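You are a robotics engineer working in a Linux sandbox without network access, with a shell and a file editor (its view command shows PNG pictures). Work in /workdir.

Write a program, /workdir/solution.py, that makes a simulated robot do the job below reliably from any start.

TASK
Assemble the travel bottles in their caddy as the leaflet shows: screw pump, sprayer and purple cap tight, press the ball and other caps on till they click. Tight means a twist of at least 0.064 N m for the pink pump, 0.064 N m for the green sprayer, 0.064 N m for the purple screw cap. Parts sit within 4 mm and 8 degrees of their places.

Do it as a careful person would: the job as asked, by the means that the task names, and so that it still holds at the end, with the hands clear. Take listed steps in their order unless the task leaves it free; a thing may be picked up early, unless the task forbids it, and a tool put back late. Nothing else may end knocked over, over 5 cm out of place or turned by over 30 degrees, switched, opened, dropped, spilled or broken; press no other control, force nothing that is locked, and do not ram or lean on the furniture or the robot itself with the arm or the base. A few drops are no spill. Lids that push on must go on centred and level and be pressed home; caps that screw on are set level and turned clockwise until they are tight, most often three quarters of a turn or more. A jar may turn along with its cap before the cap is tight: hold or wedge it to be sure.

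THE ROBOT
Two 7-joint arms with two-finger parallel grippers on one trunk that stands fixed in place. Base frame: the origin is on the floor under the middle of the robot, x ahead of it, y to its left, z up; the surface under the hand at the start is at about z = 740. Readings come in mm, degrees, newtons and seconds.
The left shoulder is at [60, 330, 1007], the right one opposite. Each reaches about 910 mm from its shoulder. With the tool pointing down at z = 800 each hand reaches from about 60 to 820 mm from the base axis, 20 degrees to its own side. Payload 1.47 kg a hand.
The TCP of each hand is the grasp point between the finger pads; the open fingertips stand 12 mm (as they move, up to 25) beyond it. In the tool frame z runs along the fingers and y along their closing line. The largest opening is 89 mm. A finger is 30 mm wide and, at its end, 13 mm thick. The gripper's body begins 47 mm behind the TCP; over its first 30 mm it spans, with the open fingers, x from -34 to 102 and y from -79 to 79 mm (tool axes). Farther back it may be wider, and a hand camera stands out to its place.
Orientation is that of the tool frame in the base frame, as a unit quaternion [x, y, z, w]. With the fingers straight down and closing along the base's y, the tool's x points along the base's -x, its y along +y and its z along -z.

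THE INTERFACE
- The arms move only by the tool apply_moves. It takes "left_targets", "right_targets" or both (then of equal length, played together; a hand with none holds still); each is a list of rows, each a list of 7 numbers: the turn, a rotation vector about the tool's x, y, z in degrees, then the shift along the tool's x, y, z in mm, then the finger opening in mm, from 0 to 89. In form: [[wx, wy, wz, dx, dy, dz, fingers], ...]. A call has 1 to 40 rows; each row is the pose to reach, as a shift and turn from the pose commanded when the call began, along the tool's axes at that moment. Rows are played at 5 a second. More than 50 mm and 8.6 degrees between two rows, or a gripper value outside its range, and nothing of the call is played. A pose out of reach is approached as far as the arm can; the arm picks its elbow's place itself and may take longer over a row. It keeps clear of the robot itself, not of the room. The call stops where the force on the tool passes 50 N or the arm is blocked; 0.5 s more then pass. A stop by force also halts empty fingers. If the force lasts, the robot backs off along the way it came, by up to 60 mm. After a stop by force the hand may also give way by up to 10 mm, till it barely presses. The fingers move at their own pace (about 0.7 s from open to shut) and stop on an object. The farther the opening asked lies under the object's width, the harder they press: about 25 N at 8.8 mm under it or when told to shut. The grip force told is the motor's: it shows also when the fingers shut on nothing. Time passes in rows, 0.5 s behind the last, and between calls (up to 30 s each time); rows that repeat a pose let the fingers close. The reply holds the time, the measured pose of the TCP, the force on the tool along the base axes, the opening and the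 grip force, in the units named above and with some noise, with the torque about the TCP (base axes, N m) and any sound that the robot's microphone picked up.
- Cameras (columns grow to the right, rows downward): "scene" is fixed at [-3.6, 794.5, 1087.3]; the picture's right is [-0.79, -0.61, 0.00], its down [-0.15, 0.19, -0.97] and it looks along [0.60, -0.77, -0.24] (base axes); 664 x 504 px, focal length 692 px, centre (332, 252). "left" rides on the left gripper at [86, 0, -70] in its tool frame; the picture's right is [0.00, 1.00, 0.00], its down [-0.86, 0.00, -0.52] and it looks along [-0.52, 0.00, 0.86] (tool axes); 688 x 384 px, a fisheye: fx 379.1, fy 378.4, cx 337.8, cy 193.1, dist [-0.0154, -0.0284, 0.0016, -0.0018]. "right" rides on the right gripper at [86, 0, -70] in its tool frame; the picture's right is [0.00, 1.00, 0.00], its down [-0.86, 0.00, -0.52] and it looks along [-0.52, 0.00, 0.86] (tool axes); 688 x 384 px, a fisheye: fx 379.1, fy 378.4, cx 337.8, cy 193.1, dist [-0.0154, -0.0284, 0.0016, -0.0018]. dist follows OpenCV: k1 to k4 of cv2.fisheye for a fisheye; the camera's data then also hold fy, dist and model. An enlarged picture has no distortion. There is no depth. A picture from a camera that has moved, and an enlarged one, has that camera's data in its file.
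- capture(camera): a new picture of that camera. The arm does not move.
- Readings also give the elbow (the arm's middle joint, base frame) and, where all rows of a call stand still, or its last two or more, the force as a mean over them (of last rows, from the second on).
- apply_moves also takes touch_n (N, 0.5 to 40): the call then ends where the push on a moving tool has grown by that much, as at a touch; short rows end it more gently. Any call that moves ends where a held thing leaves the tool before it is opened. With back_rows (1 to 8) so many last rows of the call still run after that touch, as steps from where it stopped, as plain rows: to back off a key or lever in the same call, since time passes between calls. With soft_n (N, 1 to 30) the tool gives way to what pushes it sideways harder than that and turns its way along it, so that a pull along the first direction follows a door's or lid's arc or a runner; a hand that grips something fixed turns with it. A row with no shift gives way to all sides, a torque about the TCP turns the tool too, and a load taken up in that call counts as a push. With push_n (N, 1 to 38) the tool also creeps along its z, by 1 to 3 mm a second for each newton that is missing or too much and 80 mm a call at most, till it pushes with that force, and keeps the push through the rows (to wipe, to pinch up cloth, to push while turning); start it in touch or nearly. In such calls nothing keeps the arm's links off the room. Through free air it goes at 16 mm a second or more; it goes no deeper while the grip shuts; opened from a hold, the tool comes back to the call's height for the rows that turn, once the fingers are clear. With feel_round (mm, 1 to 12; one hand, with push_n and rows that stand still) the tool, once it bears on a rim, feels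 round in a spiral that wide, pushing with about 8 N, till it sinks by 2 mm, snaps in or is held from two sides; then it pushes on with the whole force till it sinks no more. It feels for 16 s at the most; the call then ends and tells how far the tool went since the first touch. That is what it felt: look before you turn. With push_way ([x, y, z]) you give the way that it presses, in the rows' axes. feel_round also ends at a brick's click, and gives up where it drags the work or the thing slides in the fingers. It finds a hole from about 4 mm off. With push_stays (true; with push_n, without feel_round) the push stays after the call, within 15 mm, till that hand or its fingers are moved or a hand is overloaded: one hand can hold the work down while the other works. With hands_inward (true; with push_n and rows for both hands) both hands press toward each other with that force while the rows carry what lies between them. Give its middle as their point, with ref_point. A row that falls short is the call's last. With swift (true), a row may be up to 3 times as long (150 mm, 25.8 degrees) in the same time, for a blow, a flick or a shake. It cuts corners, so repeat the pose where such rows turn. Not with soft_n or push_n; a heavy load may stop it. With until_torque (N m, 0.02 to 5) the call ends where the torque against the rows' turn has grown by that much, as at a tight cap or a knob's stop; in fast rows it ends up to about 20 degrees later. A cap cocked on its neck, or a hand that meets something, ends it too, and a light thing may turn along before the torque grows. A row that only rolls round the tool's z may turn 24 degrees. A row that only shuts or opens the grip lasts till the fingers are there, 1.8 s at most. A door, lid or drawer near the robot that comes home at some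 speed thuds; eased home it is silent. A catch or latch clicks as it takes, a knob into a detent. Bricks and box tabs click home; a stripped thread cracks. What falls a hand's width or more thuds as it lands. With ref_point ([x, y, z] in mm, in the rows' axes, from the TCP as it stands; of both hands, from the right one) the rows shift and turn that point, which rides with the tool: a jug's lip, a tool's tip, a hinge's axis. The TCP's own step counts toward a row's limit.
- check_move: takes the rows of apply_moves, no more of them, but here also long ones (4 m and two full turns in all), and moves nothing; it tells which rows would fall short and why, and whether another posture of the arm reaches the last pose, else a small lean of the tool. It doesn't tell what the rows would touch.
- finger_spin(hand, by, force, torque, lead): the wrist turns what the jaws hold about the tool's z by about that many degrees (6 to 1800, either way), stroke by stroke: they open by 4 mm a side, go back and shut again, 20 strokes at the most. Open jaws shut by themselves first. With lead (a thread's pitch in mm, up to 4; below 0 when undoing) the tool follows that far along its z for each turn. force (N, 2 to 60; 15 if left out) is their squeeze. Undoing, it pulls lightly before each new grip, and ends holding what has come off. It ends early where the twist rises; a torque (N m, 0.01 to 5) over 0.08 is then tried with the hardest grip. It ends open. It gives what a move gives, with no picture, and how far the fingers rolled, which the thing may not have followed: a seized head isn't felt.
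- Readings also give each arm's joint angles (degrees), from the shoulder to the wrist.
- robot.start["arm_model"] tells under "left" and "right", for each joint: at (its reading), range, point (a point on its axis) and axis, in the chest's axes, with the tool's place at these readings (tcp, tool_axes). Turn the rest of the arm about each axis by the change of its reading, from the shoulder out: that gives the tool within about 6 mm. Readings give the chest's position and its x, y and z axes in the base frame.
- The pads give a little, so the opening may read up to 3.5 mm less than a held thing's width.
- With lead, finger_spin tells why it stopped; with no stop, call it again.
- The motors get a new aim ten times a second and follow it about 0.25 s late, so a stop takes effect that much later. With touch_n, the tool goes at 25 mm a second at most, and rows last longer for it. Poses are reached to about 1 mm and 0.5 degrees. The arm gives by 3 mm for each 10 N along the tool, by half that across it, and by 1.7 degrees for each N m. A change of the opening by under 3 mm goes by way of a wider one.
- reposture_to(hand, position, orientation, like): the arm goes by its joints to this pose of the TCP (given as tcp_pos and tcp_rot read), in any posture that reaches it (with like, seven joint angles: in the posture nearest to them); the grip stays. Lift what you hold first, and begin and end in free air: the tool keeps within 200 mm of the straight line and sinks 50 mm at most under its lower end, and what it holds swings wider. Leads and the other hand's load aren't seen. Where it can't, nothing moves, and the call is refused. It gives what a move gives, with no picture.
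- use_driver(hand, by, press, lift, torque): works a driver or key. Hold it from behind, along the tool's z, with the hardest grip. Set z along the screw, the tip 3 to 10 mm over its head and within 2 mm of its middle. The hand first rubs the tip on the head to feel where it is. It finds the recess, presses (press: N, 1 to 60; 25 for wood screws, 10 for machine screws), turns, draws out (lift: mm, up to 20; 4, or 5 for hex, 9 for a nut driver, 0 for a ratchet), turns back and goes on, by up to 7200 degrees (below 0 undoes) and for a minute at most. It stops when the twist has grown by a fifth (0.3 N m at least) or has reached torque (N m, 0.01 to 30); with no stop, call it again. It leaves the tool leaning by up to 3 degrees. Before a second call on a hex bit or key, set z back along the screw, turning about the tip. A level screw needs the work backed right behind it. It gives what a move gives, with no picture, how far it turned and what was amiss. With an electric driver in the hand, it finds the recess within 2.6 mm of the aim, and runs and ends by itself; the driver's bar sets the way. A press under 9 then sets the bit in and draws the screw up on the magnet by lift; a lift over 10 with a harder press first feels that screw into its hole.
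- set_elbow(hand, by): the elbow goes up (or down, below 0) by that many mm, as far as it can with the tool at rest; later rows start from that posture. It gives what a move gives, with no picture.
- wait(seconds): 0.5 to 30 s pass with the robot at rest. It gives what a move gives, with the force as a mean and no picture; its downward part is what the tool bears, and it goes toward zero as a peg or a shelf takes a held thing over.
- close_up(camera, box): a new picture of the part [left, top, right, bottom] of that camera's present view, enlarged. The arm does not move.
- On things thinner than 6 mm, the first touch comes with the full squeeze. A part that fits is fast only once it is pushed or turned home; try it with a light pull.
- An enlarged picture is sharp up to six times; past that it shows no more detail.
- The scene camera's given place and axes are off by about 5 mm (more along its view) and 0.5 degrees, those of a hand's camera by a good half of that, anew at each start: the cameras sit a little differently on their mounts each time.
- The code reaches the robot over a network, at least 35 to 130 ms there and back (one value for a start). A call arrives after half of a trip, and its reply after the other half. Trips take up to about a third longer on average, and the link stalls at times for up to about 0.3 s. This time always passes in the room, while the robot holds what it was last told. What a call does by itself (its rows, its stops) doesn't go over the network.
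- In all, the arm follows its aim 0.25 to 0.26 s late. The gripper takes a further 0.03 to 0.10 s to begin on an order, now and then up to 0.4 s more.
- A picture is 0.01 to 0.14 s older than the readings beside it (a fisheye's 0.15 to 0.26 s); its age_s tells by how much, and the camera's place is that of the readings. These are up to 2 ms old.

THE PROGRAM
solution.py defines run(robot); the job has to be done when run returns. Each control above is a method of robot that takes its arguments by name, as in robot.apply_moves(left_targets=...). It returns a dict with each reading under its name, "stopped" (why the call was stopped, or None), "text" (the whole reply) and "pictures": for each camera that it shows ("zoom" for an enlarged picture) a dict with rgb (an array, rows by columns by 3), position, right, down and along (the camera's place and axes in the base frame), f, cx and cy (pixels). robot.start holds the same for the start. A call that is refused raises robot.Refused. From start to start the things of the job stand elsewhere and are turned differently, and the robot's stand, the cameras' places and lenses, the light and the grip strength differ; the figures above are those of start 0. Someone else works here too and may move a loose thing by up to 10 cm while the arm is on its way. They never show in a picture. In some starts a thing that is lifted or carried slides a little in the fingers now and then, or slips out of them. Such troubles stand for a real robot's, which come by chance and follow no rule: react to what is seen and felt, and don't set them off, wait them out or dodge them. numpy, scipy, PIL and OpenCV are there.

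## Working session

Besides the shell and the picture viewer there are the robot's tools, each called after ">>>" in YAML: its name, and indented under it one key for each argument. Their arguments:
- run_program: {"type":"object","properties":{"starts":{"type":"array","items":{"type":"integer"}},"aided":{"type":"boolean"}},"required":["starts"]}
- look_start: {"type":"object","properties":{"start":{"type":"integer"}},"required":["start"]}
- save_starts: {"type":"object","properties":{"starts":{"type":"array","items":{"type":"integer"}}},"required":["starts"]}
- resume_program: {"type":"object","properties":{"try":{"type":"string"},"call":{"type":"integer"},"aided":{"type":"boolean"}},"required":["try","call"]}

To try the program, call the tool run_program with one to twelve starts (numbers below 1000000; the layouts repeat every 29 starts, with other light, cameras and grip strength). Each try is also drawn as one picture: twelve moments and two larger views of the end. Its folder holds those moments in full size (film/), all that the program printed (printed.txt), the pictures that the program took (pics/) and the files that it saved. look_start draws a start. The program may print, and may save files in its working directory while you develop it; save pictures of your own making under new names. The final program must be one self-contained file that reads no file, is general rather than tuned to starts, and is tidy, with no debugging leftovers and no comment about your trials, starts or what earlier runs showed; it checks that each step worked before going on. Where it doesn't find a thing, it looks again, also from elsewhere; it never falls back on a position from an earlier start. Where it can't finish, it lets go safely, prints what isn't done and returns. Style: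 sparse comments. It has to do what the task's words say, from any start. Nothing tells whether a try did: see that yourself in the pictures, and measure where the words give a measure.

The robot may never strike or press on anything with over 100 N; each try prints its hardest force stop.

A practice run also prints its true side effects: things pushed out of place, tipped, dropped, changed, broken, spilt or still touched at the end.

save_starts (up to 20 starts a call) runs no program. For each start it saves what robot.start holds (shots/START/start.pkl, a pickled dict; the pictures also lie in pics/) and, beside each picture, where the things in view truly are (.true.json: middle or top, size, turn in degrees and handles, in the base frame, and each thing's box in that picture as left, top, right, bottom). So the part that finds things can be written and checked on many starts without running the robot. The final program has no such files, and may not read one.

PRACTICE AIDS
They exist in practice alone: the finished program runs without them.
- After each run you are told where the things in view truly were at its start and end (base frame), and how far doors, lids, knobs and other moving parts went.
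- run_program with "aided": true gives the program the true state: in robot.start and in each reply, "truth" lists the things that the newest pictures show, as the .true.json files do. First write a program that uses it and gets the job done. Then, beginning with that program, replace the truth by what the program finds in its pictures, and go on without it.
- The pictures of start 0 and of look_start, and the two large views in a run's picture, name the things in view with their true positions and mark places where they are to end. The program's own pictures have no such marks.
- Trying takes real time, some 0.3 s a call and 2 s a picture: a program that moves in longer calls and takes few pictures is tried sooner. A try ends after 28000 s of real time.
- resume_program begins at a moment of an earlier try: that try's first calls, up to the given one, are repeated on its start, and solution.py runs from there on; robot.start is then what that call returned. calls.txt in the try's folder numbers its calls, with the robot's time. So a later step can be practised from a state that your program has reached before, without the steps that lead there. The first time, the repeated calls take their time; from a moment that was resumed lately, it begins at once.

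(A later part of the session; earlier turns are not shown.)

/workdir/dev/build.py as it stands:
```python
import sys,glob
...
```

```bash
            left = np.isfinite(self.cost[hold])
            if self.checked[hold] or not left.any():
                break
            p = self.p[hold, left] + offset * self.lift * self.way[hold, left]
            room = self.scene.room(self.points, p, self.R[hold, left], self.things, 7.0)
            self.cost[hold, left] += np.where(room < 1.3, np.inf, (7.0 - room) / (6.0 if offset else 3.0))
        self.checked[hold] = True

    def pose(self, hold, spin=None):
        k = hold, self.cost[hold].argmin() if spin is None else spin
        return self.p[k], self.R[k], self.way[k] * self.lift

    def confirm(self, hold):
        """Asks the robot whether it reaches the best pose of a hold; if not, strikes off all that are like it."""
        p, R, back = self.pose(hold)
        over = self.arm.drawn_in(np.array([*p[:2], max(self.arm.aim_p[2], p[2] + 80)]), R)
        if self.arm.can_follow(self.arm.path([(over, R), (p + back, R), (p, R)])):
            return True
        self.cost[np.einsum('hsij,ij->hs', self.R, R) > 1 + 2 * np.cos(np.radians(18))] = np.inf
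        return False


def cheapest(holds, chains, limit=np.inf, confirm=True):
    """The best hold and chain of stances; a chain is all that one arm has to do with one hold."""
    while True:
        totals = np.array([holds.cost + sum(s.cost.min(1) for s in chain) for chain in chains])
        k, hold = np.unravel_index(totals.argmin(), totals.shape)
        if not totals[k, hold] < limit:
            return None
        unchecked = [s for s in chains[k] if not s.checked[hold]]
        if unchecked:
            unchecked[0].check(hold)
        elif not confirm or all(s.confirm(hold) for s in chains[k]):
            return totals[k, hold], hold, chains[k]
E
sed -i "s/^HOLDER = .*/&\nSLANTS = (0, 20, -20, 35, -35, 45, -45, 55, -55, 70, -70, 90, -90, 110, -110, 135, -135, 160, -160, 180)/" p1_arm.py
cat > p7_job.py <<'E'


class Job:
    def __init__(self, robot):
        self.robot, self.reply = robot, robot.start
        self.arms = [Arm(self, 'left'), Arm(self, 'right')]
        self.scene = Scene()
        self.holds = {part.name: Holds.of(part) for part in self.scene.parts}
        self.finished = []
        self.clicked = False

    def call(self, name, **arguments):
        reply = getattr(self.robot, name)(**arguments)
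        if 'left_tcp_pos' in reply:
            self.reply = reply
        self.clicked |= 'snap' in reply['text'] or 'click' in reply['text']
        return reply

    # Getting about

    def together(self, goals):
        paths = [arm.path([goal]) for arm, goal in zip(self.arms, goals)]
        count = max(map(len, paths))
        rows = {f'{arm.side}_targets': arm.rows(path + path[-1:] * (count - len(path))) for arm, path in zip(self.arms, paths)}
        reply = self.call('apply_moves', **rows)
        for arm, path in zip(self.arms, paths):
            arm.arrived(path[-1], reply)

    def parking(self, arm):
        p = np.array([260.0, 520.0 * arm.sign, 1060.0])
        return p, attitude(arm.outward(p))

    def park(self, arm):
        if np.linalg.norm(arm.aim_p - self.parking(arm)[0]) > 20:
            self.route(arm, *self.parking(arm))

    def travel(self, arm, p, R):
        self.park(self.arms[arm is self.arms[0]])
        self.route(arm, p, R)

    def route(self, arm, p, R):
        """Goes to a pose by the lowest way that is clear; far ways lead over all loose things."""
        scene, points = self.scene, arm.points()
        things = scene.things()
        ends, axes = np.array([arm.aim_p, p]), np.array([arm.aim_R, R])
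        need = min(14.0, scene.room(points, ends, axes, things).min() - 2.0)
        heights = ends[:, 2]
        if np.linalg.norm((p - arm.aim_p)[:2]) > 80:
            heights = np.maximum(heights, scene.board.p[2] + 130.0 - (axes[:, 2] @ points.T).min(1))
        for rise, draw in ((0, 0), (40, 0), (40, 80), (100, 40), (160, 140)):
            over = [np.array([*q[:2], max(z, heights.min() + rise)]) for q, z in zip(ends, heights)]
            over = [arm.drawn_in(q, M, draw) if q[2] > end[2] else q for q, M, end in zip(over, axes, ends)]
            goals = [(over[0], arm.aim_R)] * 2 * int(over[0][2] > ends[0, 2]) + [(over[1], R)]
            goals += [(over[1], R), (p, R)] * int(over[1][2] > p[2])
            fine_p, fine_R = (np.array(column) for column in zip(*arm.path(goals, 16.0)))
            if scene.room(points, fine_p, fine_R, things).min() >= need and arm.can_follow(arm.path(goals)):
                cut = arm.play(arm.path(goals))
                if cut:
                    raise Trouble(f'the {arm.side} arm was stopped on its way')
                return
        raise Trouble(f'the {arm.side} arm finds no clear way')

    # Looking

    def survey_views(self, shift):
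        """Pictures of the board and its surroundings from both hands, high above it."""
        views = []
        for x, y, z, yaw, lean in SURVEY:
            goals = []
            for arm in self.arms:
                R = attitude(yaw * arm.sign, [0.0, -lean, 0.0])
                p = self.scene.board.p * [1, 1, 0] + [x + shift, y * arm.sign, z]
                goals.append((arm.drawn_in(p, R), R))
            self.together(goals)
            views += [arm.look() for arm in self.arms]
        return views

    def first_survey(self):
        self.together([(np.array([300.0, 170.0 * arm.sign, 1080.0]), attitude(-160.0 * arm.sign)) for arm in self.arms])
        views = [arm.look() for arm in self.arms]
        self.balance(views)
        self.scene.find_board(views)
        views += self.survey_views(0.0)
        self.balance(views)
        calibrate(self.arms, views, self.scene.board)
        self.scene.find_furniture(views)
        self.find_all(views)

    def balance(self, views):
        for arm in self.arms:
            arm.cast = colour_cast([view for view in views if view.arm is arm])
        for view in views:
            view.layers.clear()

    def find_all(self, views):
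        self.together([self.parking(arm) for arm in self.arms])
        self.scene.find_caddy(views)
        held = [arm.part for arm in self.arms]
        self.scene.find_parts(views, [part for part in self.scene.loose() if part not in held])

    def survey(self, shift):
        for arm in self.arms:
            self.park(arm)
        self.find_all(self.survey_views(shift))

    def examine(self, arm, thing, points):
        """Two enlarged pictures of a thing from different sides."""
        scene, target = self.scene, points.mean(0)
        outward = arm.outward(target)
        leans, yaws = np.mgrid[0:46:15, -135:136:22.5].reshape(2, -1)
        R = attitude(outward + yaws, -leans[:, None] * heading(outward + 90.0))
        p = target - 130.0 * R[:, :, 2]
        eyes = p + R @ LENS
        probes = thing.centre + lattice(8, 8, (6.0,))
        hidden = [np.any([t.hides(eye, probes) for t in scene.things(thing)], 0).mean() for eye in eyes]
        cost = strain(arm, p, R) + 6 * np.array(hidden)
        cost[scene.room(arm.points(), p, R, scene.things()) < 15] = np.inf
        views = []
        for _ in range(6):
            total = cost + abs(yaws - arm.wrist_now()) / 200
            for view in views:
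                total += np.maximum(30 - angle(eyes - target, view.eye - target), 0) / 4
            k = total.argmin()
            if len(views) == 2 or np.isinf(total[k]):
                break
            try:
                self.travel(arm, p[k], R[k])
                views.append(arm.look(points))
            except Trouble:
                cost[abs(yaws - yaws[k]) + abs(leans - leans[k]) < 25] = np.inf
        if not views:
            raise Trouble(f'no good view of the {thing.name}')
        return views

    # Planning

    def stances(self, arm, part, placed, holds):
        """Stances for putting a part at a place, or, where placed is the part itself, for taking it."""
        lift = 60.0 if placed is part else max(35.0, self.clearing(part))
        return Stances(self.scene, arm, placed, holds, self.scene.things(part), lift)

    def clearing(self, part):
        """How far over its seat a part is clear of what it goes on."""
        scene = self.scene
        below = [t.point(t.corners)[:, 2].max() for t in (scene.caddy, *scene.stack(part.cup))]
        return max(below) + 16.0 - scene.seat(part).p[2] - part.corners[:, 2].min()

    def plan(self, part, target, limit=COMFORT, confirm=True):
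        holds = self.holds[part.name]
        chains = [[self.stances(arm, part, placed, holds) for placed in (part, target)] for arm in self.arms]
        return cheapest(holds, chains, limit, confirm)

    # Taking and putting

    def close_on(self, arm, part, p, R):
        """From over a part, with open fingers: down, and shut."""
        arm.steer(p, R, touch_n=4.0)
        if np.linalg.norm(arm.pose()[0] - p) > 4.0:
            raise Trouble(f'something is in the way to the {part.name}')
        arm.trim(p, 0.8)
        arm.grip(0.0)
        if not arm.grips(part):
            raise Trouble(f'the fingers missed the {part.name}')

    def take(self, part, stances, hold):
        arm, (p, R, back) = stances.arm, stances.pose(hold)
        arm.opening = spread(part)
        self.travel(arm, p + back, R)
        self.close_on(arm, part, p, R)
        arm.hold(part)
        arm.part, part.p = part, None
        if arm.go(p + back, step=20.0) or not arm.grips(part):
            raise Trouble(f'the {part.name} did not come up')

    def check_load(self, arm, view):
        """Measures how the part lies in the hand; returns how far it has slid."""
        if not arm.grips(arm.part):
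            raise Trouble(f'the {arm.part.name} has slipped out')
        before = arm.held()
        after = arm.held()
        axes = np.column_stack([cross(view.R[:, 1], before.axis), view.R[:, 1], before.axis])
        if fit(after, [view], (6, 4, 2.5, 1.5), (0.3, 0.5, 2.0), (0.3, 3.0, 0.01), axes=axes) > 0.25:
            arm.hold(after)
        return np.linalg.norm(arm.held().point(before.corners) - before.point(before.corners), axis=1).max()

    def hover(self, arm):
        """Brings the held part over its seat and measures both."""
        scene, part = self.scene, arm.part
        for _ in range(3):
            seat = scene.seat(part)
            holds = Holds([arm.load.p], [arm.load.R], [0.0])
            stances = self.stances(arm, part, seat, holds)
            if not cheapest(holds, [[stances]]):
                raise Trouble(f'the {part.name} cannot be put on as it is held')
            spins = np.arange(stances.cost.shape[1])
            best = stances.cost[0].argmin()
            apart = abs(wrap(15.0 * (spins - best)))
            other = (stances.cost[0] + np.where(apart < 55, np.inf, abs(apart - 90) / 40)).argmin()
            views, shown = [], []
            for spin in [other] * int(np.isfinite(stances.cost[0, other]) and apart[other] > 55) + [best]:
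                p, R, back = stances.pose(0, spin)
                self.travel(arm, p + back, R)
                held = arm.held()
                around = scene.foot(part.cup) + lattice(25, 25, (0.0, part.entry))
                views.append(arm.look(np.concatenate([around, held.point(held.corners)])))
                shown.append(held)
            slid = self.check_load(arm, views[-1])
            scene.check_caddy(views, part.cup, shown)
            if slid < 5 and np.linalg.norm(scene.seat(part).p - seat.p) < 5:
                return
        raise Trouble(f'the {part.name} keeps sliding')

    def insert(self, arm):
        """Lowers the held part onto its seat."""
        part = arm.part
        R = turn(swing(arm.held().axis, UP)) @ arm.pose()[1]
        base = self.scene.foot(part.cup) - R @ arm.load.p
        arm.steer(base + (arm.pose()[0][2] - base[2]) * UP, R)
        arm.trim(base + (arm.pose()[0][2] - base[2]) * UP, 1.0)
        if arm.steer(base + (part.entry + 4.0) * UP, touch_n=3.0):
            raise Trouble(f'the {part.name} met something on its way down')
        arm.trim(base + (part.entry + 4.0) * UP, 0.4)
        arm.push(4.0, 8 + part.entry - part.rest + 4.0)
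        if arm.pose()[0][2] - base[2] > part.rest + 3.0:
            arm.push(5.0, 5, feel_round=3.0)
        if arm.pose()[0][2] - base[2] > part.rest + 3.0 or not arm.grips(part):
            raise Trouble(f'the {part.name} did not go in')

    def release(self, arm, placed, back):
        part = arm.part
        arm.grip(spread(part))
        part.p, part.R = placed.p, placed.R
        arm.part = arm.load = None
        arm.go(arm.aim_p + back, step=25.0)

    def put_on(self, arm):
        scene, part = self.scene, arm.part
        self.hover(arm)
        self.clicked = False
        self.insert(arm)
        if part.kind != 'bottle' and not part.screws and not self.clicked:
            arm.push(PRESS, 12)
        self.release(arm, scene.seat(part), 50.0 * UP)
        scene.mounted.append(part)
        if part.kind == 'bottle' or self.clicked and not part.screws:
            self.finished.append(part)

    # Fastening

    def upright_reach(self, arm, part):
        return ARM_REACH - arm.stretch(part.p + 90.0 * UP, DOWN_TOOL)

    def top_grip(self, part):
        """Where the tool, pointing down, holds a part that has been put on."""
        return part.p + (max(part.grip[1] - 18.0, 2.5) + fingertip(2 * part.radius)) * UP

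    def surroundings(self, part):
        return self.scene.foot(part.cup) + lattice(20, 20, (20.0, 110.0))

    def free_turn(self, arm, part):
        """The widest clockwise sweep of the wrist over a part: its first bearing and its size."""
        p = self.top_grip(part)
        yaws = arm.outward(p) + np.arange(135.0, -136.0, -22.5)
        room = self.scene.room(hand_points(spread(part)), np.tile(p - 6.0 * UP, (len(yaws), 1)), attitude(yaws),
                               self.scene.things(*self.scene.stack(part.cup)))
        labels, count = ndimage.label(room > 3.0)
        if not count:
            raise Trouble(f'no room to turn the {part.name}')
        free = yaws[labels == np.bincount(labels[labels > 0]).argmax()]
        size = min(np.ptp(free), 225.0)
        return free.mean() + size / 2, size

    def fasten(self, part):
        scene = self.scene
        arm = max(self.arms, key=lambda a: self.upright_reach(a, part))
        arm.opening = spread(part)
        scene.check_mounted(self.examine(arm, part, self.surroundings(part)), part)
        yaw, size = self.free_turn(arm, part)
        self.travel(arm, self.top_grip(part) + 45.0 * UP, attitude(yaw))
        self.close_on(arm, part, self.top_grip(part), attitude(yaw))
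        if part.screws:
            self.screw(arm, part, size)
        else:
            self.clicked = False
            arm.push(PRESS + 4.0, 14)
        arm.grip(spread(part))
        arm.go(arm.aim_p + 45.0 * UP, step=25.0)
        if not part.screws and not self.clicked:
            raise Trouble(f'the {part.name} did not click')
        self.finished.append(part)

    def stroke(self, arm, degrees, step):
        """Turns clockwise under pressure; returns how far, and whether the twist stopped it."""
        arm.push(SCREW_PUSH, 5)
        before = arm.reading('joint angles')[6]
        cut = arm.play(arm.rolled(degrees, step), push_n=SCREW_PUSH, until_torque=TIGHT)
        return abs(arm.reading('joint angles')[6] - before), bool(cut) and 'torque' in cut

    def screw(self, arm, part, size):
        """Screws the gripped part on till the twist stops a quick stroke and then a slow one."""
        stopped = False
        for _ in range(12):
            used = 0.0
            while used < size - 30.0:
                turned, cut = self.stroke(arm, *((30.0, 3.0) if stopped else (size - used, 15.0)))
                if cut and stopped:
                    return
                used, stopped = used + max(turned, 5.0), cut
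            arm.grip(spread(part))
            views = [arm.look(self.surroundings(part))]
            arm.play(arm.rolled(-used / 2))
            views.append(arm.look(self.surroundings(part)))
            arm.play(arm.rolled(-used / 2))
            self.scene.check_mounted(views, part)
            self.close_on(arm, part, self.top_grip(part), attitude(yaw_and_lean(arm.aim_R)[0]))
        raise Trouble(f'the {part.name} does not get tight')

    # The whole job

    def mount(self, part):
        scene = self.scene
        if part.p is None:
            raise Trouble(f'the {part.name} is not in sight')
        found = self.plan(part, scene.seat(part), confirm=False)
        arm = found[2][0].arm if found else min(self.arms, key=lambda a: np.linalg.norm(part.p - a.shoulder))
        scene.check_loose(self.examine(arm, part, part.point(part.corners)), part)
        found = self.plan(part, scene.seat(part))
        if not found:
            raise Trouble(f'no way to bring the {part.name} to its place')
        _, hold, (stances, _) = found
        self.take(part, stances, hold)
        self.put_on(stances.arm)

    def work(self):
        self.first_survey()
        for step in self.scene.steps:
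            for part in step:
                self.mount(part)
                if part not in self.finished:
                    self.fasten(part)
        for arm in self.arms:
            self.park(arm)


def run(robot):
    job = Job(robot)
    try:
        job.work()
    except Trouble as trouble:
        print('Not done:', trouble)
E
python3 - <<'E'
f='/workdir/dev/p1_arm.py'; s=open(f).read()
s=s.replace("\n\n\nclass Trouble","""
# hand poses of a survey: x and y from the board's middle, z, the camera's bearing, the lean
SURVEY = ((30, 200, 1050, -90, 0), (140, 150, 1060, 0, 0), (-100, 150, 1060, 0, 30), (-120, 290, 1020, 90, 0))
COMFORT = 8.0
PRESS, SCREW_PUSH, TIGHT = 16.0, 13.0, 0.10


class Trouble""",1); open(f,'w').write(s)
E
cat > devwrap.py <<'E'


# ======== development only ========
import pickle as _pk, time as _t, traceback as _tb, json as _js
np.set_printoptions(precision=1, suppress=True, linewidth=200)
_L = open('log.txt', 'w', buffering=1); _S = dict(depth=0, n=0, truth={}, views=[], quiet=0)
_TN = {'pink bottle': 'pink travel bottle', 'green bottle': 'green travel bottle', 'purple bottle': 'purple travel bottle', 'roller ball': 'white roller ball', 'green cap': 'green bottle cap', 'pink cap': 'pink bottle cap', 'caddy': 'white bottle caddy', 'rack': 'wooden pump rack', 'board': 'blue felt board'}
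def LOG(*a): print(' ' * _S['depth'] + ' '.join(str(x) for x in a), file=_L)
def _short(x):
    if isinstance(x, Thing): return x.name
    if isinstance(x, Arm): return x.side
    if isinstance(x, (float, np.floating)): return '%.2f' % x
    if isinstance(x, np.ndarray): return str(x) if x.shape == (3,) else ('yaw%.0f/lean%.0f' % (yaw_and_lean(x)[0], angle(x[:, 2], -UP)) if x.shape == (3, 3) else '')
    if isinstance(x, (list, tuple)): return '(' + ','.join(_short(v) for v in x[:4]) + ')'
    if isinstance(x, Stances): return x.arm.side
    if isinstance(x, View): return 'v%d' % x.n
    return str(x)[:60] if isinstance(x, (int, str, bool, np.integer, np.bool_)) or x is None else ''
def _trace(cls, names):
    for name in names:
        if not hasattr(cls, name): continue
        def wrap_(f, name=name):
            def g(self, *a, **k):
                LOG('>', name, *[_short(x) for x in a]); _S['depth'] += 1; t = _t.process_time()
                if name in ('find_parts', 'find_furniture', 'find_board'): _S['quiet'] += 1
                try:
                    r = f(self, *a, **k)
                    if r is not None or _t.process_time() - t > 1: LOG('=', name, _short(r), 'cpu %.1f' % (_t.process_time() - t))
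                    return r
                except Trouble as e:
                    if not getattr(e, 'told', 0): e.told = 1; LOG('!! TROUBLE', e); print('TROUBLE', _S['n'], e)
                    raise
                finally:
                    _S['depth'] -= 1
                    if name in ('find_parts', 'find_furniture', 'find_board'): _S['quiet'] -= 1
                    if name == 'find_parts':
                        for q in self.things(): LOG('   found', q.name, _where(q))
            return g
        setattr(cls, name, wrap_(getattr(cls, name)))
_trace(Job, [n for n in vars(Job) if not n.startswith('_') and n not in 'call together parking park travel stances clearing upright_reach top_grip surroundings balance'.split()])
_trace(Scene, 'find_parts find_furniture find_board find_caddy check_caddy check_mounted check_loose'.split())
def _where(q):
    s = 'p%s tilt %.1f az %.0f' % (q.p, angle(q.axis, UP), bearing(q.axis) if angle(q.axis, UP) > 3 else bearing(q.R[:, 0]))
    t = _S['truth'].get(_TN.get(q.name, q.name))
    if t and (isinstance(q, Part) or q.name in ('caddy', 'rack') or 'bottle' in q.name):
        z = {'caddy': 14, 'rack': 32, 'roller ball': 10.5}.get(q.name, 38 if 'bottle' in q.name else (q.corners[:, 2].min() + q.corners[:, 2].max()) / 2)
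        s += ' ERR%s truetilt %s' % (q.point([0, 0, z]) - t['centre'], t['tilt'])
    return s
_fit = fit
def fit(thing, views, *a, **k):
    c = thing.centre; r = _fit(thing, views, *a, **k)
    if not _S['quiet']:
        LOG('fit', thing.name, [v.n for v in views], 'like %.2f' % r, 'moved', thing.centre - c, _where(thing))
        others = k.get('others', a[3] if len(a) > 3 else ())
        for v in views:
            if v.dist is None: v.marks.append(v.project(thing.outline(v, others)[0]).astype(np.float16))
    return r
_vi = View.__init__
def _view(self, arm, picture):
    _vi(self, arm, picture); self.n = _S['n']; self.marks = []
    _S['views'].append(dict(n=self.n, side=arm.side, pose=arm.pose(), width=arm.reading('width'), marks=self.marks, truth=dict(_S['truth']),
                            pic={k: v for k, v in picture.items() if k != 'rgb'}))
View.__init__ = _view
class _Robot:
    def __init__(s, robot):
        s.robot, s.start, s.Refused = robot, robot.start, robot.Refused
    def __getattr__(s, name):
        def f(**k):
            _S['n'] += 1
            try: r = getattr(s.robot, name)(**k)
            except s.Refused as e: LOG('#%d' % _S['n'], name, 'REFUSED', e); raise
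            for t in r.get('truth') or []: _S['truth'][t['name']] = t
            extra = [l[:260] for l in r['text'].split('\n') if l and not l.startswith(('left_', 'right_', 'chest', 'time', 'left joints', 'right joints'))]
            sides = [h for h in ('left', 'right') if h + '_targets' in k]
            opts = {a: v for a, v in k.items() if 'targets' not in a and a != 'push_way'}
            if name == 'check_move':
                if 'fall short' in r['text']: LOG('#%d' % _S['n'], 'check', extra)
            elif sides:
                h = sides[0]
                LOG('#%d' % _S['n'], h[0], len(k[h + '_targets']), opts or '', 't%.0f' % r['time'], np.array(r[h + '_tcp_pos']), 'F', np.array(r[h + '_contact_force']), 'Tz', r[h + '_ft_torque'][2],
                    'w', r[h + '_width'], 'g', r[h + '_gripper_force'], 'j', np.array(r[h + '_joint angles']).round().astype(int), extra or '')
            elif name not in ('wait', 'capture', 'close_up') or 'heard' in r['text']: LOG('#%d' % _S['n'], name, opts, extra)
            return r
        return f
_run = run
_ji = Job.__init__
def _job(self, robot): _ji(self, robot); _S['job'] = self
Job.__init__ = _job
def run(robot):
    t = _t.time()
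    try: _run(_Robot(robot))
    except Exception: LOG(_tb.format_exc()); print(_tb.format_exc()[-600:])
    j = _S['job']
    _pk.dump(dict(views=_S['views'], mounts={a.side: (a.mount, a.cast) for a in j.arms}, things={t.name: (t.p, t.R) for t in [j.scene.board, *j.scene.things()]}), open('meta.pkl', 'wb'))
    print('finished', len(j.finished), 'calls', _S['n'], 'sim', j.reply.get('time'), 'cpu %.0f' % _t.process_time())
E
cat > build.py <<'E'
import sys,glob
s=''.join(open(f).read() for f in sorted(glob.glob('/workdir/dev/p[1-9]_*.py')))
if 'final' not in sys.argv:
    for a in sys.argv[1:]: s+='\n'+open(f'/workdir/dev/{a}.py').read()
    s+=open('/workdir/dev/devwrap.py').read()
compile(s,'solution.py','exec'); open('/workdir/solution.py','w').write(s); print(len(s.split('\n')),'lines')
E
echo "Job.work = lambda self: self.first_survey()" > x_survey.py; python3 build.py x_survey; python3 -c "
exec(open('/workdir/dev/ex.py').read())
for p in Scene().parts: t=time.time(); h=Holds.of(p); print(p.name,len(h.p),time.time()-t)
print(len(hand_points(35)))"
```

```text
1501 lines
pink bottle 1007 0.015882492065429688
green bottle 1007 0.015036344528198242
purple bottle 1007 0.014361143112182617
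pink pump 750 0.010602235794067383
green sprayer 750 0.010480880737304688
roller ball 740 0.010074377059936523
purple screw cap 1116 0.012495040893554688
green cap 1000 0.011815309524536133
pink cap 1040 0.012072324752807617
514
```

>>> run_program:
  starts: [58,59,60,61]
  aided: true

```text
start 58: the program ran to its end; ended at 33 s after 26 calls; force stops 0; side effects: none; picture: runs/016_start58/film.png
truly, at the start (base frame, mm): white bottle caddy middle [445.0, 234.0, 762.0], turned -1.0 degrees; pink travel bottle middle [592.0, 358.0, 786.0], turned -120.0 degrees; green travel bottle middle [703.0, 155.0, 759.0], turned 91.0 degrees; purple travel bottle middle [410.0, 19.0, 786.0], turned -157.0 degrees; pink pump middle [406.0, 148.0, 762.0], turned 6.0 degrees; pink bottle cap middle [410.0, 83.0, 762.0], turned 64.0 degrees; green sprayer middle [533.0, -2.0, 760.0], turned -67.0 degrees; green bottle cap middle [556.0, 135.0, 761.0], turned -71.0 degrees; white roller ball middle [604.0, 52.0, 769.0], turned -94.0 degrees; purple screw cap middle [617.0, 187.0, 763.0], turned -42.0 degrees; wooden pump rack middle [599.0, -23.0, 780.0], turned -94.0 degrees; blue felt board middle [524.0, 142.0, 744.0], turned -94.0 degrees; folded lilac t-shirt middle [569.0, -384.0, 769.0], turned -89.0 degrees; lilac t-shirt middle [647.0, 598.0, 788.0]; folded lilac t-shirt middle [586.0, -379.0, 749.0], turned -91.0 degrees; white washing basket middle [625.0, 590.0, 785.0], turned -180.0 degrees
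truly, at the end (base frame, mm): white bottle caddy middle [445.0, 234.0, 762.0], turned -1.0 degrees; pink travel bottle middle [592.0, 358.0, 786.0], turned -120.0 degrees; green travel bottle middle [703.0, 155.0, 759.0], turned 91.0 degrees; purple travel bottle middle [410.0, 19.0, 786.0], turned -157.0 degrees; pink pump middle [406.0, 148.0, 762.0], turned 6.0 degrees; pink bottle cap middle [410.0, 83.0, 762.0], turned 64.0 degrees; green sprayer middle [533.0, -2.0, 760.0], turned -67.0 degrees; green bottle cap middle [556.0, 135.0, 761.0], turned -71.0 degrees; white roller ball middle [604.0, 52.0, 769.0], turned -94.0 degrees; purple screw cap middle [617.0, 187.0, 763.0], turned -42.0 degrees; folded lilac t-shirt middle [569.0, -384.0, 769.0], turned -89.0 degrees
finished 0 calls 26 sim 32.8 cpu 23

start 59: the program ran to its end; ended at 31 s after 26 calls; force stops 0; side effects: none; picture: runs/016_start59/film.png
truly, at the start (base frame, mm): white bottle caddy middle [455.0, 60.0, 762.0], turned -90.0 degrees; pink travel bottle middle [447.0, 377.0, 778.0], turned -173.0 degrees; green travel bottle middle [370.0, 189.0, 786.0], turned -76.0 degrees; purple travel bottle middle [318.0, -24.0, 778.0], turned -149.0 degrees; pink pump middle [486.0, -220.0, 761.0], turned -170.0 degrees; pink bottle cap middle [359.0, 130.0, 762.0], turned -20.0 degrees; green sprayer middle [558.0, 117.0, 761.0], turned -2.0 degrees; green bottle cap middle [581.0, 172.0, 761.0], turned 60.0 degrees; white roller ball middle [570.0, -25.0, 769.0], turned -90.0 degrees; purple screw cap middle [618.0, 26.0, 763.0], turned 155.0 degrees; wooden pump rack middle [570.0, -101.0, 780.0], turned -90.0 degrees; blue felt board middle [485.0, 60.0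, 744.0], turned -90.0 degrees; folded lilac t-shirt middle [519.0, -434.0, 769.0], turned -89.0 degrees; folded lilac t-shirt middle [536.0, -429.0, 749.0], turned -91.0 degrees; travel bottle leaflet middle [814.0, 26.0, 873.0], turned -86.0 degrees
truly, at the end (base frame, mm): white bottle caddy middle [455.0, 60.0, 762.0], turned -90.0 degrees; pink travel bottle middle [447.0, 377.0, 778.0], turned -173.0 degrees; green travel bottle middle [370.0, 189.0, 786.0], turned -76.0 degrees; purple travel bottle middle [318.0, -24.0, 778.0], turned -149.0 degrees; pink pump middle [486.0, -220.0, 761.0], turned -170.0 degrees; pink bottle cap middle [359.0, 130.0, 762.0], turned -20.0 degrees; green sprayer middle [558.0, 117.0, 761.0], turned -2.0 degrees; green bottle cap middle [581.0, 172.0, 761.0], turned 60.0 degrees; white roller ball middle [570.0, -25.0, 769.0], turned -90.0 degrees; purple screw cap middle [618.0, 26.0, 763.0], turned 155.0 degrees; folded lilac t-shirt middle [519.0, -434.0, 769.0], turned -89.0 degrees; folded lilac t-shirt middle [536.0, -429.0, 749.0], turned -91.0 degrees; white washing basket middle [575.0, 540.0, 785.0], turned 180.0 degrees; lilac t-shirt middle [598.0, 548.0, 788.0]
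finished 0 calls 26 sim 31.4 cpu 21

start 60: the program ran to its end; ended at 33 s after 26 calls; force stops 0; side effects: none; picture: runs/016_start60/film.png
truly, at the start (base frame, mm): white bottle caddy middle [472.0, 387.0, 762.0], turned 17.0 degrees; pink travel bottle middle [266.0, 236.0, 786.0], turned 15.0 degrees; green travel bottle middle [456.0, 184.0, 786.0], turned 100.0 degrees; purple travel bottle middle [324.0, 53.0, 786.0], turned -103.0 degrees; pink pump middle [298.0, -74.0, 761.0], turned 102.0 degrees; pink bottle cap middle [448.0, 101.0, 762.0], turned 14.0 degrees; green sprayer middle [287.0, -46.0, 766.0], turned -140.0 degrees; green bottle cap middle [214.0, 24.0, 753.0], turned -110.0 degrees; white roller ball middle [475.0, 42.0, 769.0], turned -91.0 degrees; purple screw cap middle [384.0, 132.0, 763.0], turned 88.0 degrees; lilac t-shirt middle [498.0, 598.0, 788.0]; wooden pump rack middle [473.0, -34.0, 780.0], turned -91.0 degrees; white washing basket middle [475.0, 590.0, 785.0], turned 180.0 degrees; blue felt board middle [391.0, 128.0, 744.0], turned -91.0 degrees; travel bottle leaflet middle [716.0, 129.0, 873.0], turned -91.0 degrees
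truly, at the end (base frame, mm): white bottle caddy middle [472.0, 387.0, 762.0], turned 17.0 degrees; pink travel bottle middle [266.0, 236.0, 786.0], turned 15.0 degrees; green travel bottle middle [456.0, 184.0, 786.0], turned 100.0 degrees; purple travel bottle middle [324.0, 53.0, 786.0], turned -103.0 degrees; pink pump middle [298.0, -74.0, 761.0], turned 102.0 degrees; pink bottle cap middle [448.0, 101.0, 762.0], turned 14.0 degrees; green sprayer middle [287.0, -46.0, 766.0], turned -140.0 degrees; green bottle cap middle [214.0, 24.0, 753.0], turned -110.0 degrees; white roller ball middle [475.0, 42.0, 769.0], turned -91.0 degrees; purple screw cap middle [384.0, 132.0, 763.0], turned 88.0 degrees; folded lilac t-shirt middle [419.0, -384.0, 769.0], turned -89.0 degrees; lilac t-shirt middle [498.0, 598.0, 788.0]; white washing basket middle [475.0, 590.0, 785.0], turned 180.0 degrees; folded lilac t-shirt middle [436.0, -379.0, 749.0], turned -91.0 degrees
finished 0 calls 26 sim 33.1 cpu 22

start 61: the program ran to its end; ended at 31 s after 26 calls; force stops 0; side effects: none; picture: runs/016_start61/film.png
truly, at the start (base frame, mm): white bottle caddy middle [356.0, -64.0, 762.0], turned -101.0 degrees; pink travel bottle middle [667.0, 166.0, 757.0], turned 88.0 degrees; green travel bottle middle [518.0, 315.0, 778.0], turned -157.0 degrees; purple travel bottle middle [662.0, -16.0, 778.0], turned 171.0 degrees; pink pump middle [627.0, -15.0, 765.0], turned 71.0 degrees; pink bottle cap middle [325.0, 97.0, 754.0], turned 67.0 degrees; green sprayer middle [645.0, 101.0, 758.0], turned -11.0 degrees; green bottle cap middle [488.0, -269.0, 761.0], turned 166.0 degrees; white roller ball middle [570.0, -75.0, 769.0], turned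 -90.0 degrees; purple screw cap middle [331.0, -228.0, 755.0], turned -168.0 degrees; blue felt board middle [485.0, 10.0, 744.0], turned -90.0 degrees; wooden pump rack middle [570.0, -150.0, 780.0], turned -90.0 degrees; lilac t-shirt middle [597.0, 498.0, 788.0]; white washing basket middle [575.0, 490.0, 785.0], turned -180.0 degrees
truly, at the end (base frame, mm): white bottle caddy middle [356.0, -64.0, 762.0], turned -101.0 degrees; pink travel bottle middle [667.0, 166.0, 757.0], turned 88.0 degrees; green travel bottle middle [518.0, 315.0, 778.0], turned -157.0 degrees; purple travel bottle middle [662.0, -16.0, 778.0], turned 171.0 degrees; pink pump middle [627.0, -15.0, 765.0], turned 71.0 degrees; pink bottle cap middle [325.0, 97.0, 754.0], turned 67.0 degrees; green sprayer middle [645.0, 101.0, 758.0], turned -11.0 degrees; green bottle cap middle [488.0, -269.0, 761.0], turned 166.0 degrees; white roller ball middle [570.0, -75.0, 769.0], turned -90.0 degrees; purple screw cap middle [331.0, -228.0, 755.0], turned -168.0 degrees; folded lilac t-shirt middle [519.0, -484.0, 769.0], turned -89.0 degrees; folded lilac t-shirt middle [536.0, -479.0, 749.0], turned -91.0 degrees; white washing basket middle [575.0, 490.0, 785.0], turned -180.0 degrees; lilac t-shirt middle [597.0, 498.0, 788.0]
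finished 0 calls 26 sim 30.5 cpu 24
```

```bash
cd /workdir; for s in 58 59 60 61; do echo == $s; grep -E "found|TROUBLE|out of reach|Trace|cpu" runs/016_start$s/log.txt | grep -v -E "shirt|basket|leaflet" | cut -c1-150; done; grep "^ *#" runs/016_start58/log.txt | cut -c1-200
```

```text
== 58
   = survey_views (v8,v10,v13,v15) cpu 0.2
   = find_furniture None cpu 1.8
    = find_caddy None cpu 3.2
    = find_parts None cpu 14.7
      found rack p[599.2 -24.  747.5] tilt 0.0 az -93 ERR[ 0.2 -1.  -0.5] truetilt 0
      found caddy p[445.1 233.6 747.8] tilt 0.0 az -1 ERR[ 0.1 -0.4 -0.2] truetilt 0
      found pink bottle p[592.3 357.6 747.8] tilt 0.0 az 0 ERR[ 0.3 -0.4 -0.2] truetilt 0
      found green bottle p[664.6 157.  757.1] tilt 88.0 az -4 ERR[-0.5 -0.5 -0.6] truetilt 87
      found purple bottle p[409.8  18.  747.8] tilt 0.0 az -0 ERR[-0.2 -1.  -0.2] truetilt 0
      found pink pump p[406.  141.4 761.1] tilt 93.9 az -85 ERR[-0.4 -1.1 -0.5] truetilt 94
      found green sprayer p[538.8  -0.  760.4] tilt 90.3 az 23 ERR[-0.1 -0.6  0.5] truetilt 91
      found roller ball p[603.7  51.4 758.5] tilt 0.0 az 0 ERR[-0.3 -0.6  0. ] truetilt 0
      found purple screw cap p[617.5 186.3 747.7] tilt 0.0 az 0 ERR[ 0.5 -0.7  0.2] truetilt 0
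      found green cap p[556.2 135.1 747.9] tilt 0.0 az -0 ERR[ 0.2  0.1 -0.1] truetilt 0
      found pink cap p[410.4  82.2 747.7] tilt 0.0 az 0 ERR[ 0.4 -0.8 -0.3] truetilt 0
   = find_all None cpu 17.9
  = first_survey None cpu 21.7
 = work None cpu 21.7
== 59
   = survey_views (v8,v10,v13,v15) cpu 0.2
   = find_furniture None cpu 1.3
    = find_caddy None cpu 2.6
    = find_parts None cpu 13.6
      found rack p[ 569.8 -101.2  747.6] tilt 0.0 az -90 ERR[-0.2 -0.2 -0.4] truetilt 0
      found caddy p[454.9  59.4 747.9] tilt 0.0 az -90 ERR[-0.1 -0.6 -0.1] truetilt 0
      found pink bottle p[447.4 376.6 739.7] tilt 0.0 az 0 ERR[ 0.4 -0.4 -0.3] truetilt 0
      found green bottle p[370.1 188.7 747.7] tilt 0.0 az -0 ERR[ 0.1 -0.3 -0.3] truetilt 0
      found purple bottle p[317.4 -24.6 739.6] tilt 0.0 az -0 ERR[-0.6 -0.6 -0.4] truetilt 0
      found pink pump p[ 484.5 -215.   760.5] tilt 89.9 az 100 ERR[-0.5 -0.4 -0.5] truetilt 90
      found green sprayer p[557.6 110.2 760.3] tilt 89.6 az -92 ERR[-0.1 -0.4 -0.7] truetilt 90
      found roller ball p[569.9 -25.7 758.6] tilt 0.0 az 0 ERR[-0.1 -0.7  0.1] truetilt 0
      found purple screw cap p[617.5  25.2 747.6] tilt 0.0 az -0 ERR[-0.5 -0.8  0.1] truetilt 0
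      found green cap p[581.  171.5 747.7] tilt 0.0 az -0 ERR[ 0.  -0.5 -0.3] truetilt 0
      found pink cap p[359.4 129.8 747.8] tilt 0.0 az 0 ERR[ 0.4 -0.2 -0.2] truetilt 0
   = find_all None cpu 16.2
  = first_survey None cpu 20.0
 = work None cpu 20.0
== 60
   = survey_views (v8,v10,v13,v15) cpu 0.2
   = find_furniture None cpu 1.4
    = find_caddy None cpu 2.9
    = find_parts None cpu 13.5
      found rack p[473.9 -33.8 747.8] tilt 0.0 az -91 ERR[ 0.9  0.2 -0.2] truetilt 0
      found caddy p[471.3 386.6 748. ] tilt 0.0 az 17 ERR[-0.7 -0.4  0. ] truetilt 0
      found pink bottle p[266.1 235.1 748. ] tilt 0.0 az 0 ERR[ 0.1 -0.9 -0. ] truetilt 0
      found green bottle p[456.2 184.  747.9] tilt 0.0 az -0 ERR[ 0.2  0.  -0.1] truetilt 0
      found purple bottle p[324.   52.3 748. ] tilt 0.0 az 0 ERR[-0.  -0.7  0. ] truetilt 0
      found pink pump p[304.  -73.4 761.4] tilt 92.5 az 12 ERR[ 0.6 -0.5  0.6] truetilt 93
      found green sprayer p[293.3 -46.4 764.8] tilt 105.2 az -4 ERR[0.  0.1 0.5] truetilt 106
      found roller ball p[475.2  41.7 758.8] tilt 0.0 az 0 ERR[ 0.2 -0.3  0.3] truetilt 0
      found purple screw cap p[384.3 132.3 748.1] tilt 0.0 az -0 ERR[0.3 0.3 0.6] truetilt 0
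      found green cap p[208.9  24.8 741.1] tilt 13.0 az -27 ERR[-2.5 -0.6  0.7] truetilt 0
      found pink cap p[447.9 101.  747.9] tilt 0.0 az -0 ERR[-0.1  0.  -0.1] truetilt 0
   = find_all None cpu 16.5
  = first_survey None cpu 20.4
 = work None cpu 20.4
== 61
   = survey_views (v8,v10,v13,v15) cpu 0.2
   = find_furniture None cpu 2.0
    = find_caddy None cpu 2.2
    = find_parts None cpu 14.8
      found rack p[ 570.2 -151.2  747.8] tilt 0.0 az -90 ERR[ 0.2 -1.2 -0.2] truetilt 0
      found caddy p[356.1 -64.7 748. ] tilt 0.0 az -101 ERR[ 0.1 -0.7  0. ] truetilt 0
      found pink bottle p[629.5 166.4 758. ] tilt 91.1 az -2 ERR[ 0.4 -1.   0.3] truetilt 90
      found green bottle p[518.6 314.9 740. ] tilt 0.0 az 0 ERR[ 0.6 -0.1 -0. ] truetilt 0
      found purple bottle p[661.9 -17.4 739.7] tilt 0.0 az 0 ERR[-0.1 -1.4 -0.3] truetilt 0
      found pink pump p[624.9 -11.4 764.1] tilt 105.4 az 117 ERR[ 0.3 -1.1  0.6] truetilt 105
      found green sprayer p[645.  106.2 756.9] tilt 104.7 az 84 ERR[-0.7 -1.1  0.5] truetilt 106
      found roller ball p[570.1 -75.7 758.8] tilt 0.0 az 0 ERR[ 0.1 -0.7  0.3] truetilt 0
      found purple screw cap p[ 330.4 -229.1  739.9] tilt 0.0 az 0 ERR[-0.6 -1.1  0.4] truetilt 0
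      found green cap p[ 487.9 -269.7  747.9] tilt 0.0 az -0 ERR[-0.1 -0.7 -0.1] truetilt 0
      found pink cap p[325.2  96.8 739.9] tilt 0.0 az -0 ERR[ 0.2 -0.2 -0.1] truetilt 0
   = find_all None cpu 17.0
  = first_survey None cpu 22.3
 = work None cpu 22.3
  #1 l 19  t5 [ 300.2  169.7 1081.2] F [0.2 0.2 0.4] Tz 0.0 w 88.8 g 0.1 j [  50  -38  -11  131   -7   87 -118] 
   #6 l 11  t10 [ 553.   342.5 1049.5] F [ 0.6  0.5 -1.2] Tz -0.02 w 88.8 g 0.0 j [ 29   3 -32 100   2  78 -93] 
   #11 l 6  t14 [ 661.3  292.3 1060.1] F [-1.1 -0.3  0.5] Tz 0.02 w 88.8 g 0.1 j [ 25  30 -34  65  16  89  -5] 
   #16 l 6  t19 [ 421.6  292.6 1060.6] F [ 0.2 -0.1  0.3] Tz -0.01 w 88.8 g 0.2 j [ 31 -49 -18 150 -28  51  28] 
   #21 l 9  t24 [ 403.   433.2 1018.1] F [-0.3 -0.4 -1.1] Tz -0.04 w 88.8 g 0.1 j [  8 -25 -21 131  -9  73  82] 
   #26 l 9  t33 [ 260.8  520.2 1059. ] F [0.4 0.1 0.1] Tz 0.0 w 88.8 g 0.0 j [  8 -51 -33 134 -25  92  29] 
```

```bash
cd /workdir/dev; python3 build.py
```

```text
1499 lines
```

>>> run_program:
  starts: [62,59]
  aided: true

```text
start 62: the program ran to its end; ended at 404 s after 307 calls; force stops 0; side effects: pump rack is still touched; picture: runs/017_start62/film.png
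truly, at the start (base frame, mm): white bottle caddy middle [508.0, 2.0, 762.0], turned -85.0 degrees; pink travel bottle middle [562.0, 248.0, 786.0], turned 48.0 degrees; green travel bottle middle [647.0, 289.0, 786.0], turned -43.0 degrees; purple travel bottle middle [695.0, 196.0, 778.0], turned 27.0 degrees; pink pump middle [388.0, 119.0, 761.0], turned -175.0 degrees; pink bottle cap middle [637.0, 135.0, 762.0], turned 126.0 degrees; green sprayer middle [425.0, 38.0, 761.0], turned -129.0 degrees; green bottle cap middle [381.0, -94.0, 761.0], turned -118.0 degrees; white roller ball middle [597.0, -16.0, 769.0], turned -92.0 degrees; purple screw cap middle [418.0, -32.0, 763.0], turned 164.0 degrees; wooden pump rack middle [595.0, -92.0, 780.0], turned -92.0 degrees; blue felt board middle [515.0, 72.0, 744.0], turned -92.0 degrees; folded lilac t-shirt middle [569.0, -434.0, 769.0], turned -89.0 degrees; lilac t-shirt middle [647.0, 548.0, 788.0]; white washing basket middle [625.0, 540.0, 785.0], turned -180.0 degrees; folded lilac t-shirt middle [586.0, -429.0, 749.0], turned -91.0 degrees
truly, at the end (base frame, mm): white bottle caddy middle [510.0, 0.0, 762.0], turned -85.0 degrees; pink travel bottle middle [505.0, 60.0, 790.0], turned 22.0 degrees; green travel bottle middle [509.0, 0.0, 790.0], turned -80.0 degrees; purple travel bottle middle [516.0, -60.0, 790.0], turned 29.0 degrees; pink pump middle [505.0, 60.0, 810.0], turned -55.0 degrees; pink bottle cap middle [637.0, 135.0, 762.0], turned 126.0 degrees; green sprayer middle [509.0, 0.0, 809.0], turned 169.0 degrees; green bottle cap middle [382.0, -94.0, 761.0], turned -118.0 degrees; white roller ball middle [598.0, -16.0, 769.0], turned -92.0 degrees; purple screw cap middle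 [418.0, -32.0, 763.0], turned 164.0 degrees; wooden pump rack middle [595.0, -92.0, 780.0], turned -92.0 degrees; blue felt board middle [516.0, 72.0, 744.0], turned -92.0 degrees; travel bottle leaflet middle [867.0, 54.0, 873.0], turned -80.0 degrees; folded lilac t-shirt middle [586.0, -429.0, 749.0], turned -91.0 degrees; folded lilac t-shirt middle [569.0, -434.0, 769.0], turned -89.0 degrees
TROUBLE 307 something is in the way to the roller ball
Not done: something is in the way to the roller ball
finished 5 calls 307 sim 404.4 cpu 56

start 59: the program ran to its end; ended at 209 s after 152 calls; force stops 0; side effects: none; picture: runs/017_start59/film.png
truly, at the start (base frame, mm): white bottle caddy middle [455.0, 60.0, 762.0], turned -90.0 degrees; pink travel bottle middle [447.0, 377.0, 778.0], turned -173.0 degrees; green travel bottle middle [370.0, 189.0, 786.0], turned -76.0 degrees; purple travel bottle middle [318.0, -24.0, 778.0], turned -149.0 degrees; pink pump middle [486.0, -220.0, 761.0], turned -170.0 degrees; pink bottle cap middle [359.0, 130.0, 762.0], turned -20.0 degrees; green sprayer middle [558.0, 117.0, 761.0], turned -2.0 degrees; green bottle cap middle [581.0, 172.0, 761.0], turned 60.0 degrees; white roller ball middle [570.0, -25.0, 769.0], turned -90.0 degrees; purple screw cap middle [618.0, 26.0, 763.0], turned 155.0 degrees; wooden pump rack middle [570.0, -101.0, 780.0], turned -90.0 degrees; blue felt board middle [485.0, 60.0, 744.0], turned -90.0 degrees; folded lilac t-shirt middle [519.0, -434.0, 769.0], turned -89.0 degrees; folded lilac t-shirt middle [536.0, -429.0, 749.0], turned -91.0 degrees; travel bottle leaflet middle [814.0, 26.0, 873.0], turned -86.0 degrees
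truly, at the end (base frame, mm): white bottle caddy middle [456.0, 60.0, 762.0], turned -92.0 degrees; pink travel bottle middle [458.0, 120.0, 790.0], turned 114.0 degrees; green travel bottle middle [456.0, 60.0, 790.0], turned -97.0 degrees; purple travel bottle middle [454.0, -1.0, 790.0], turned -142.0 degrees; pink pump middle [483.0, -220.0, 762.0], turned -168.0 degrees; pink bottle cap middle [359.0, 130.0, 762.0], turned -20.0 degrees; green bottle cap middle [581.0, 172.0, 761.0], turned 59.0 degrees; purple screw cap middle [618.0, 26.0, 763.0], turned 155.0 degrees; wooden pump rack middle [570.0, -101.0, 780.0], turned -90.0 degrees; folded lilac t-shirt middle [519.0, -434.0, 769.0], turned -89.0 degrees; folded lilac t-shirt middle [536.0, -429.0, 749.0], turned -91.0 degrees; blue felt board middle [485.0, 60.0, 744.0], turned -90.0 degrees; travel bottle leaflet middle [814.0, 26.0, 873.0], turned -86.0 degrees
TROUBLE 152 something is in the way to the pink pump
Not done: something is in the way to the pink pump
finished 3 calls 152 sim 209.3 cpu 22
```

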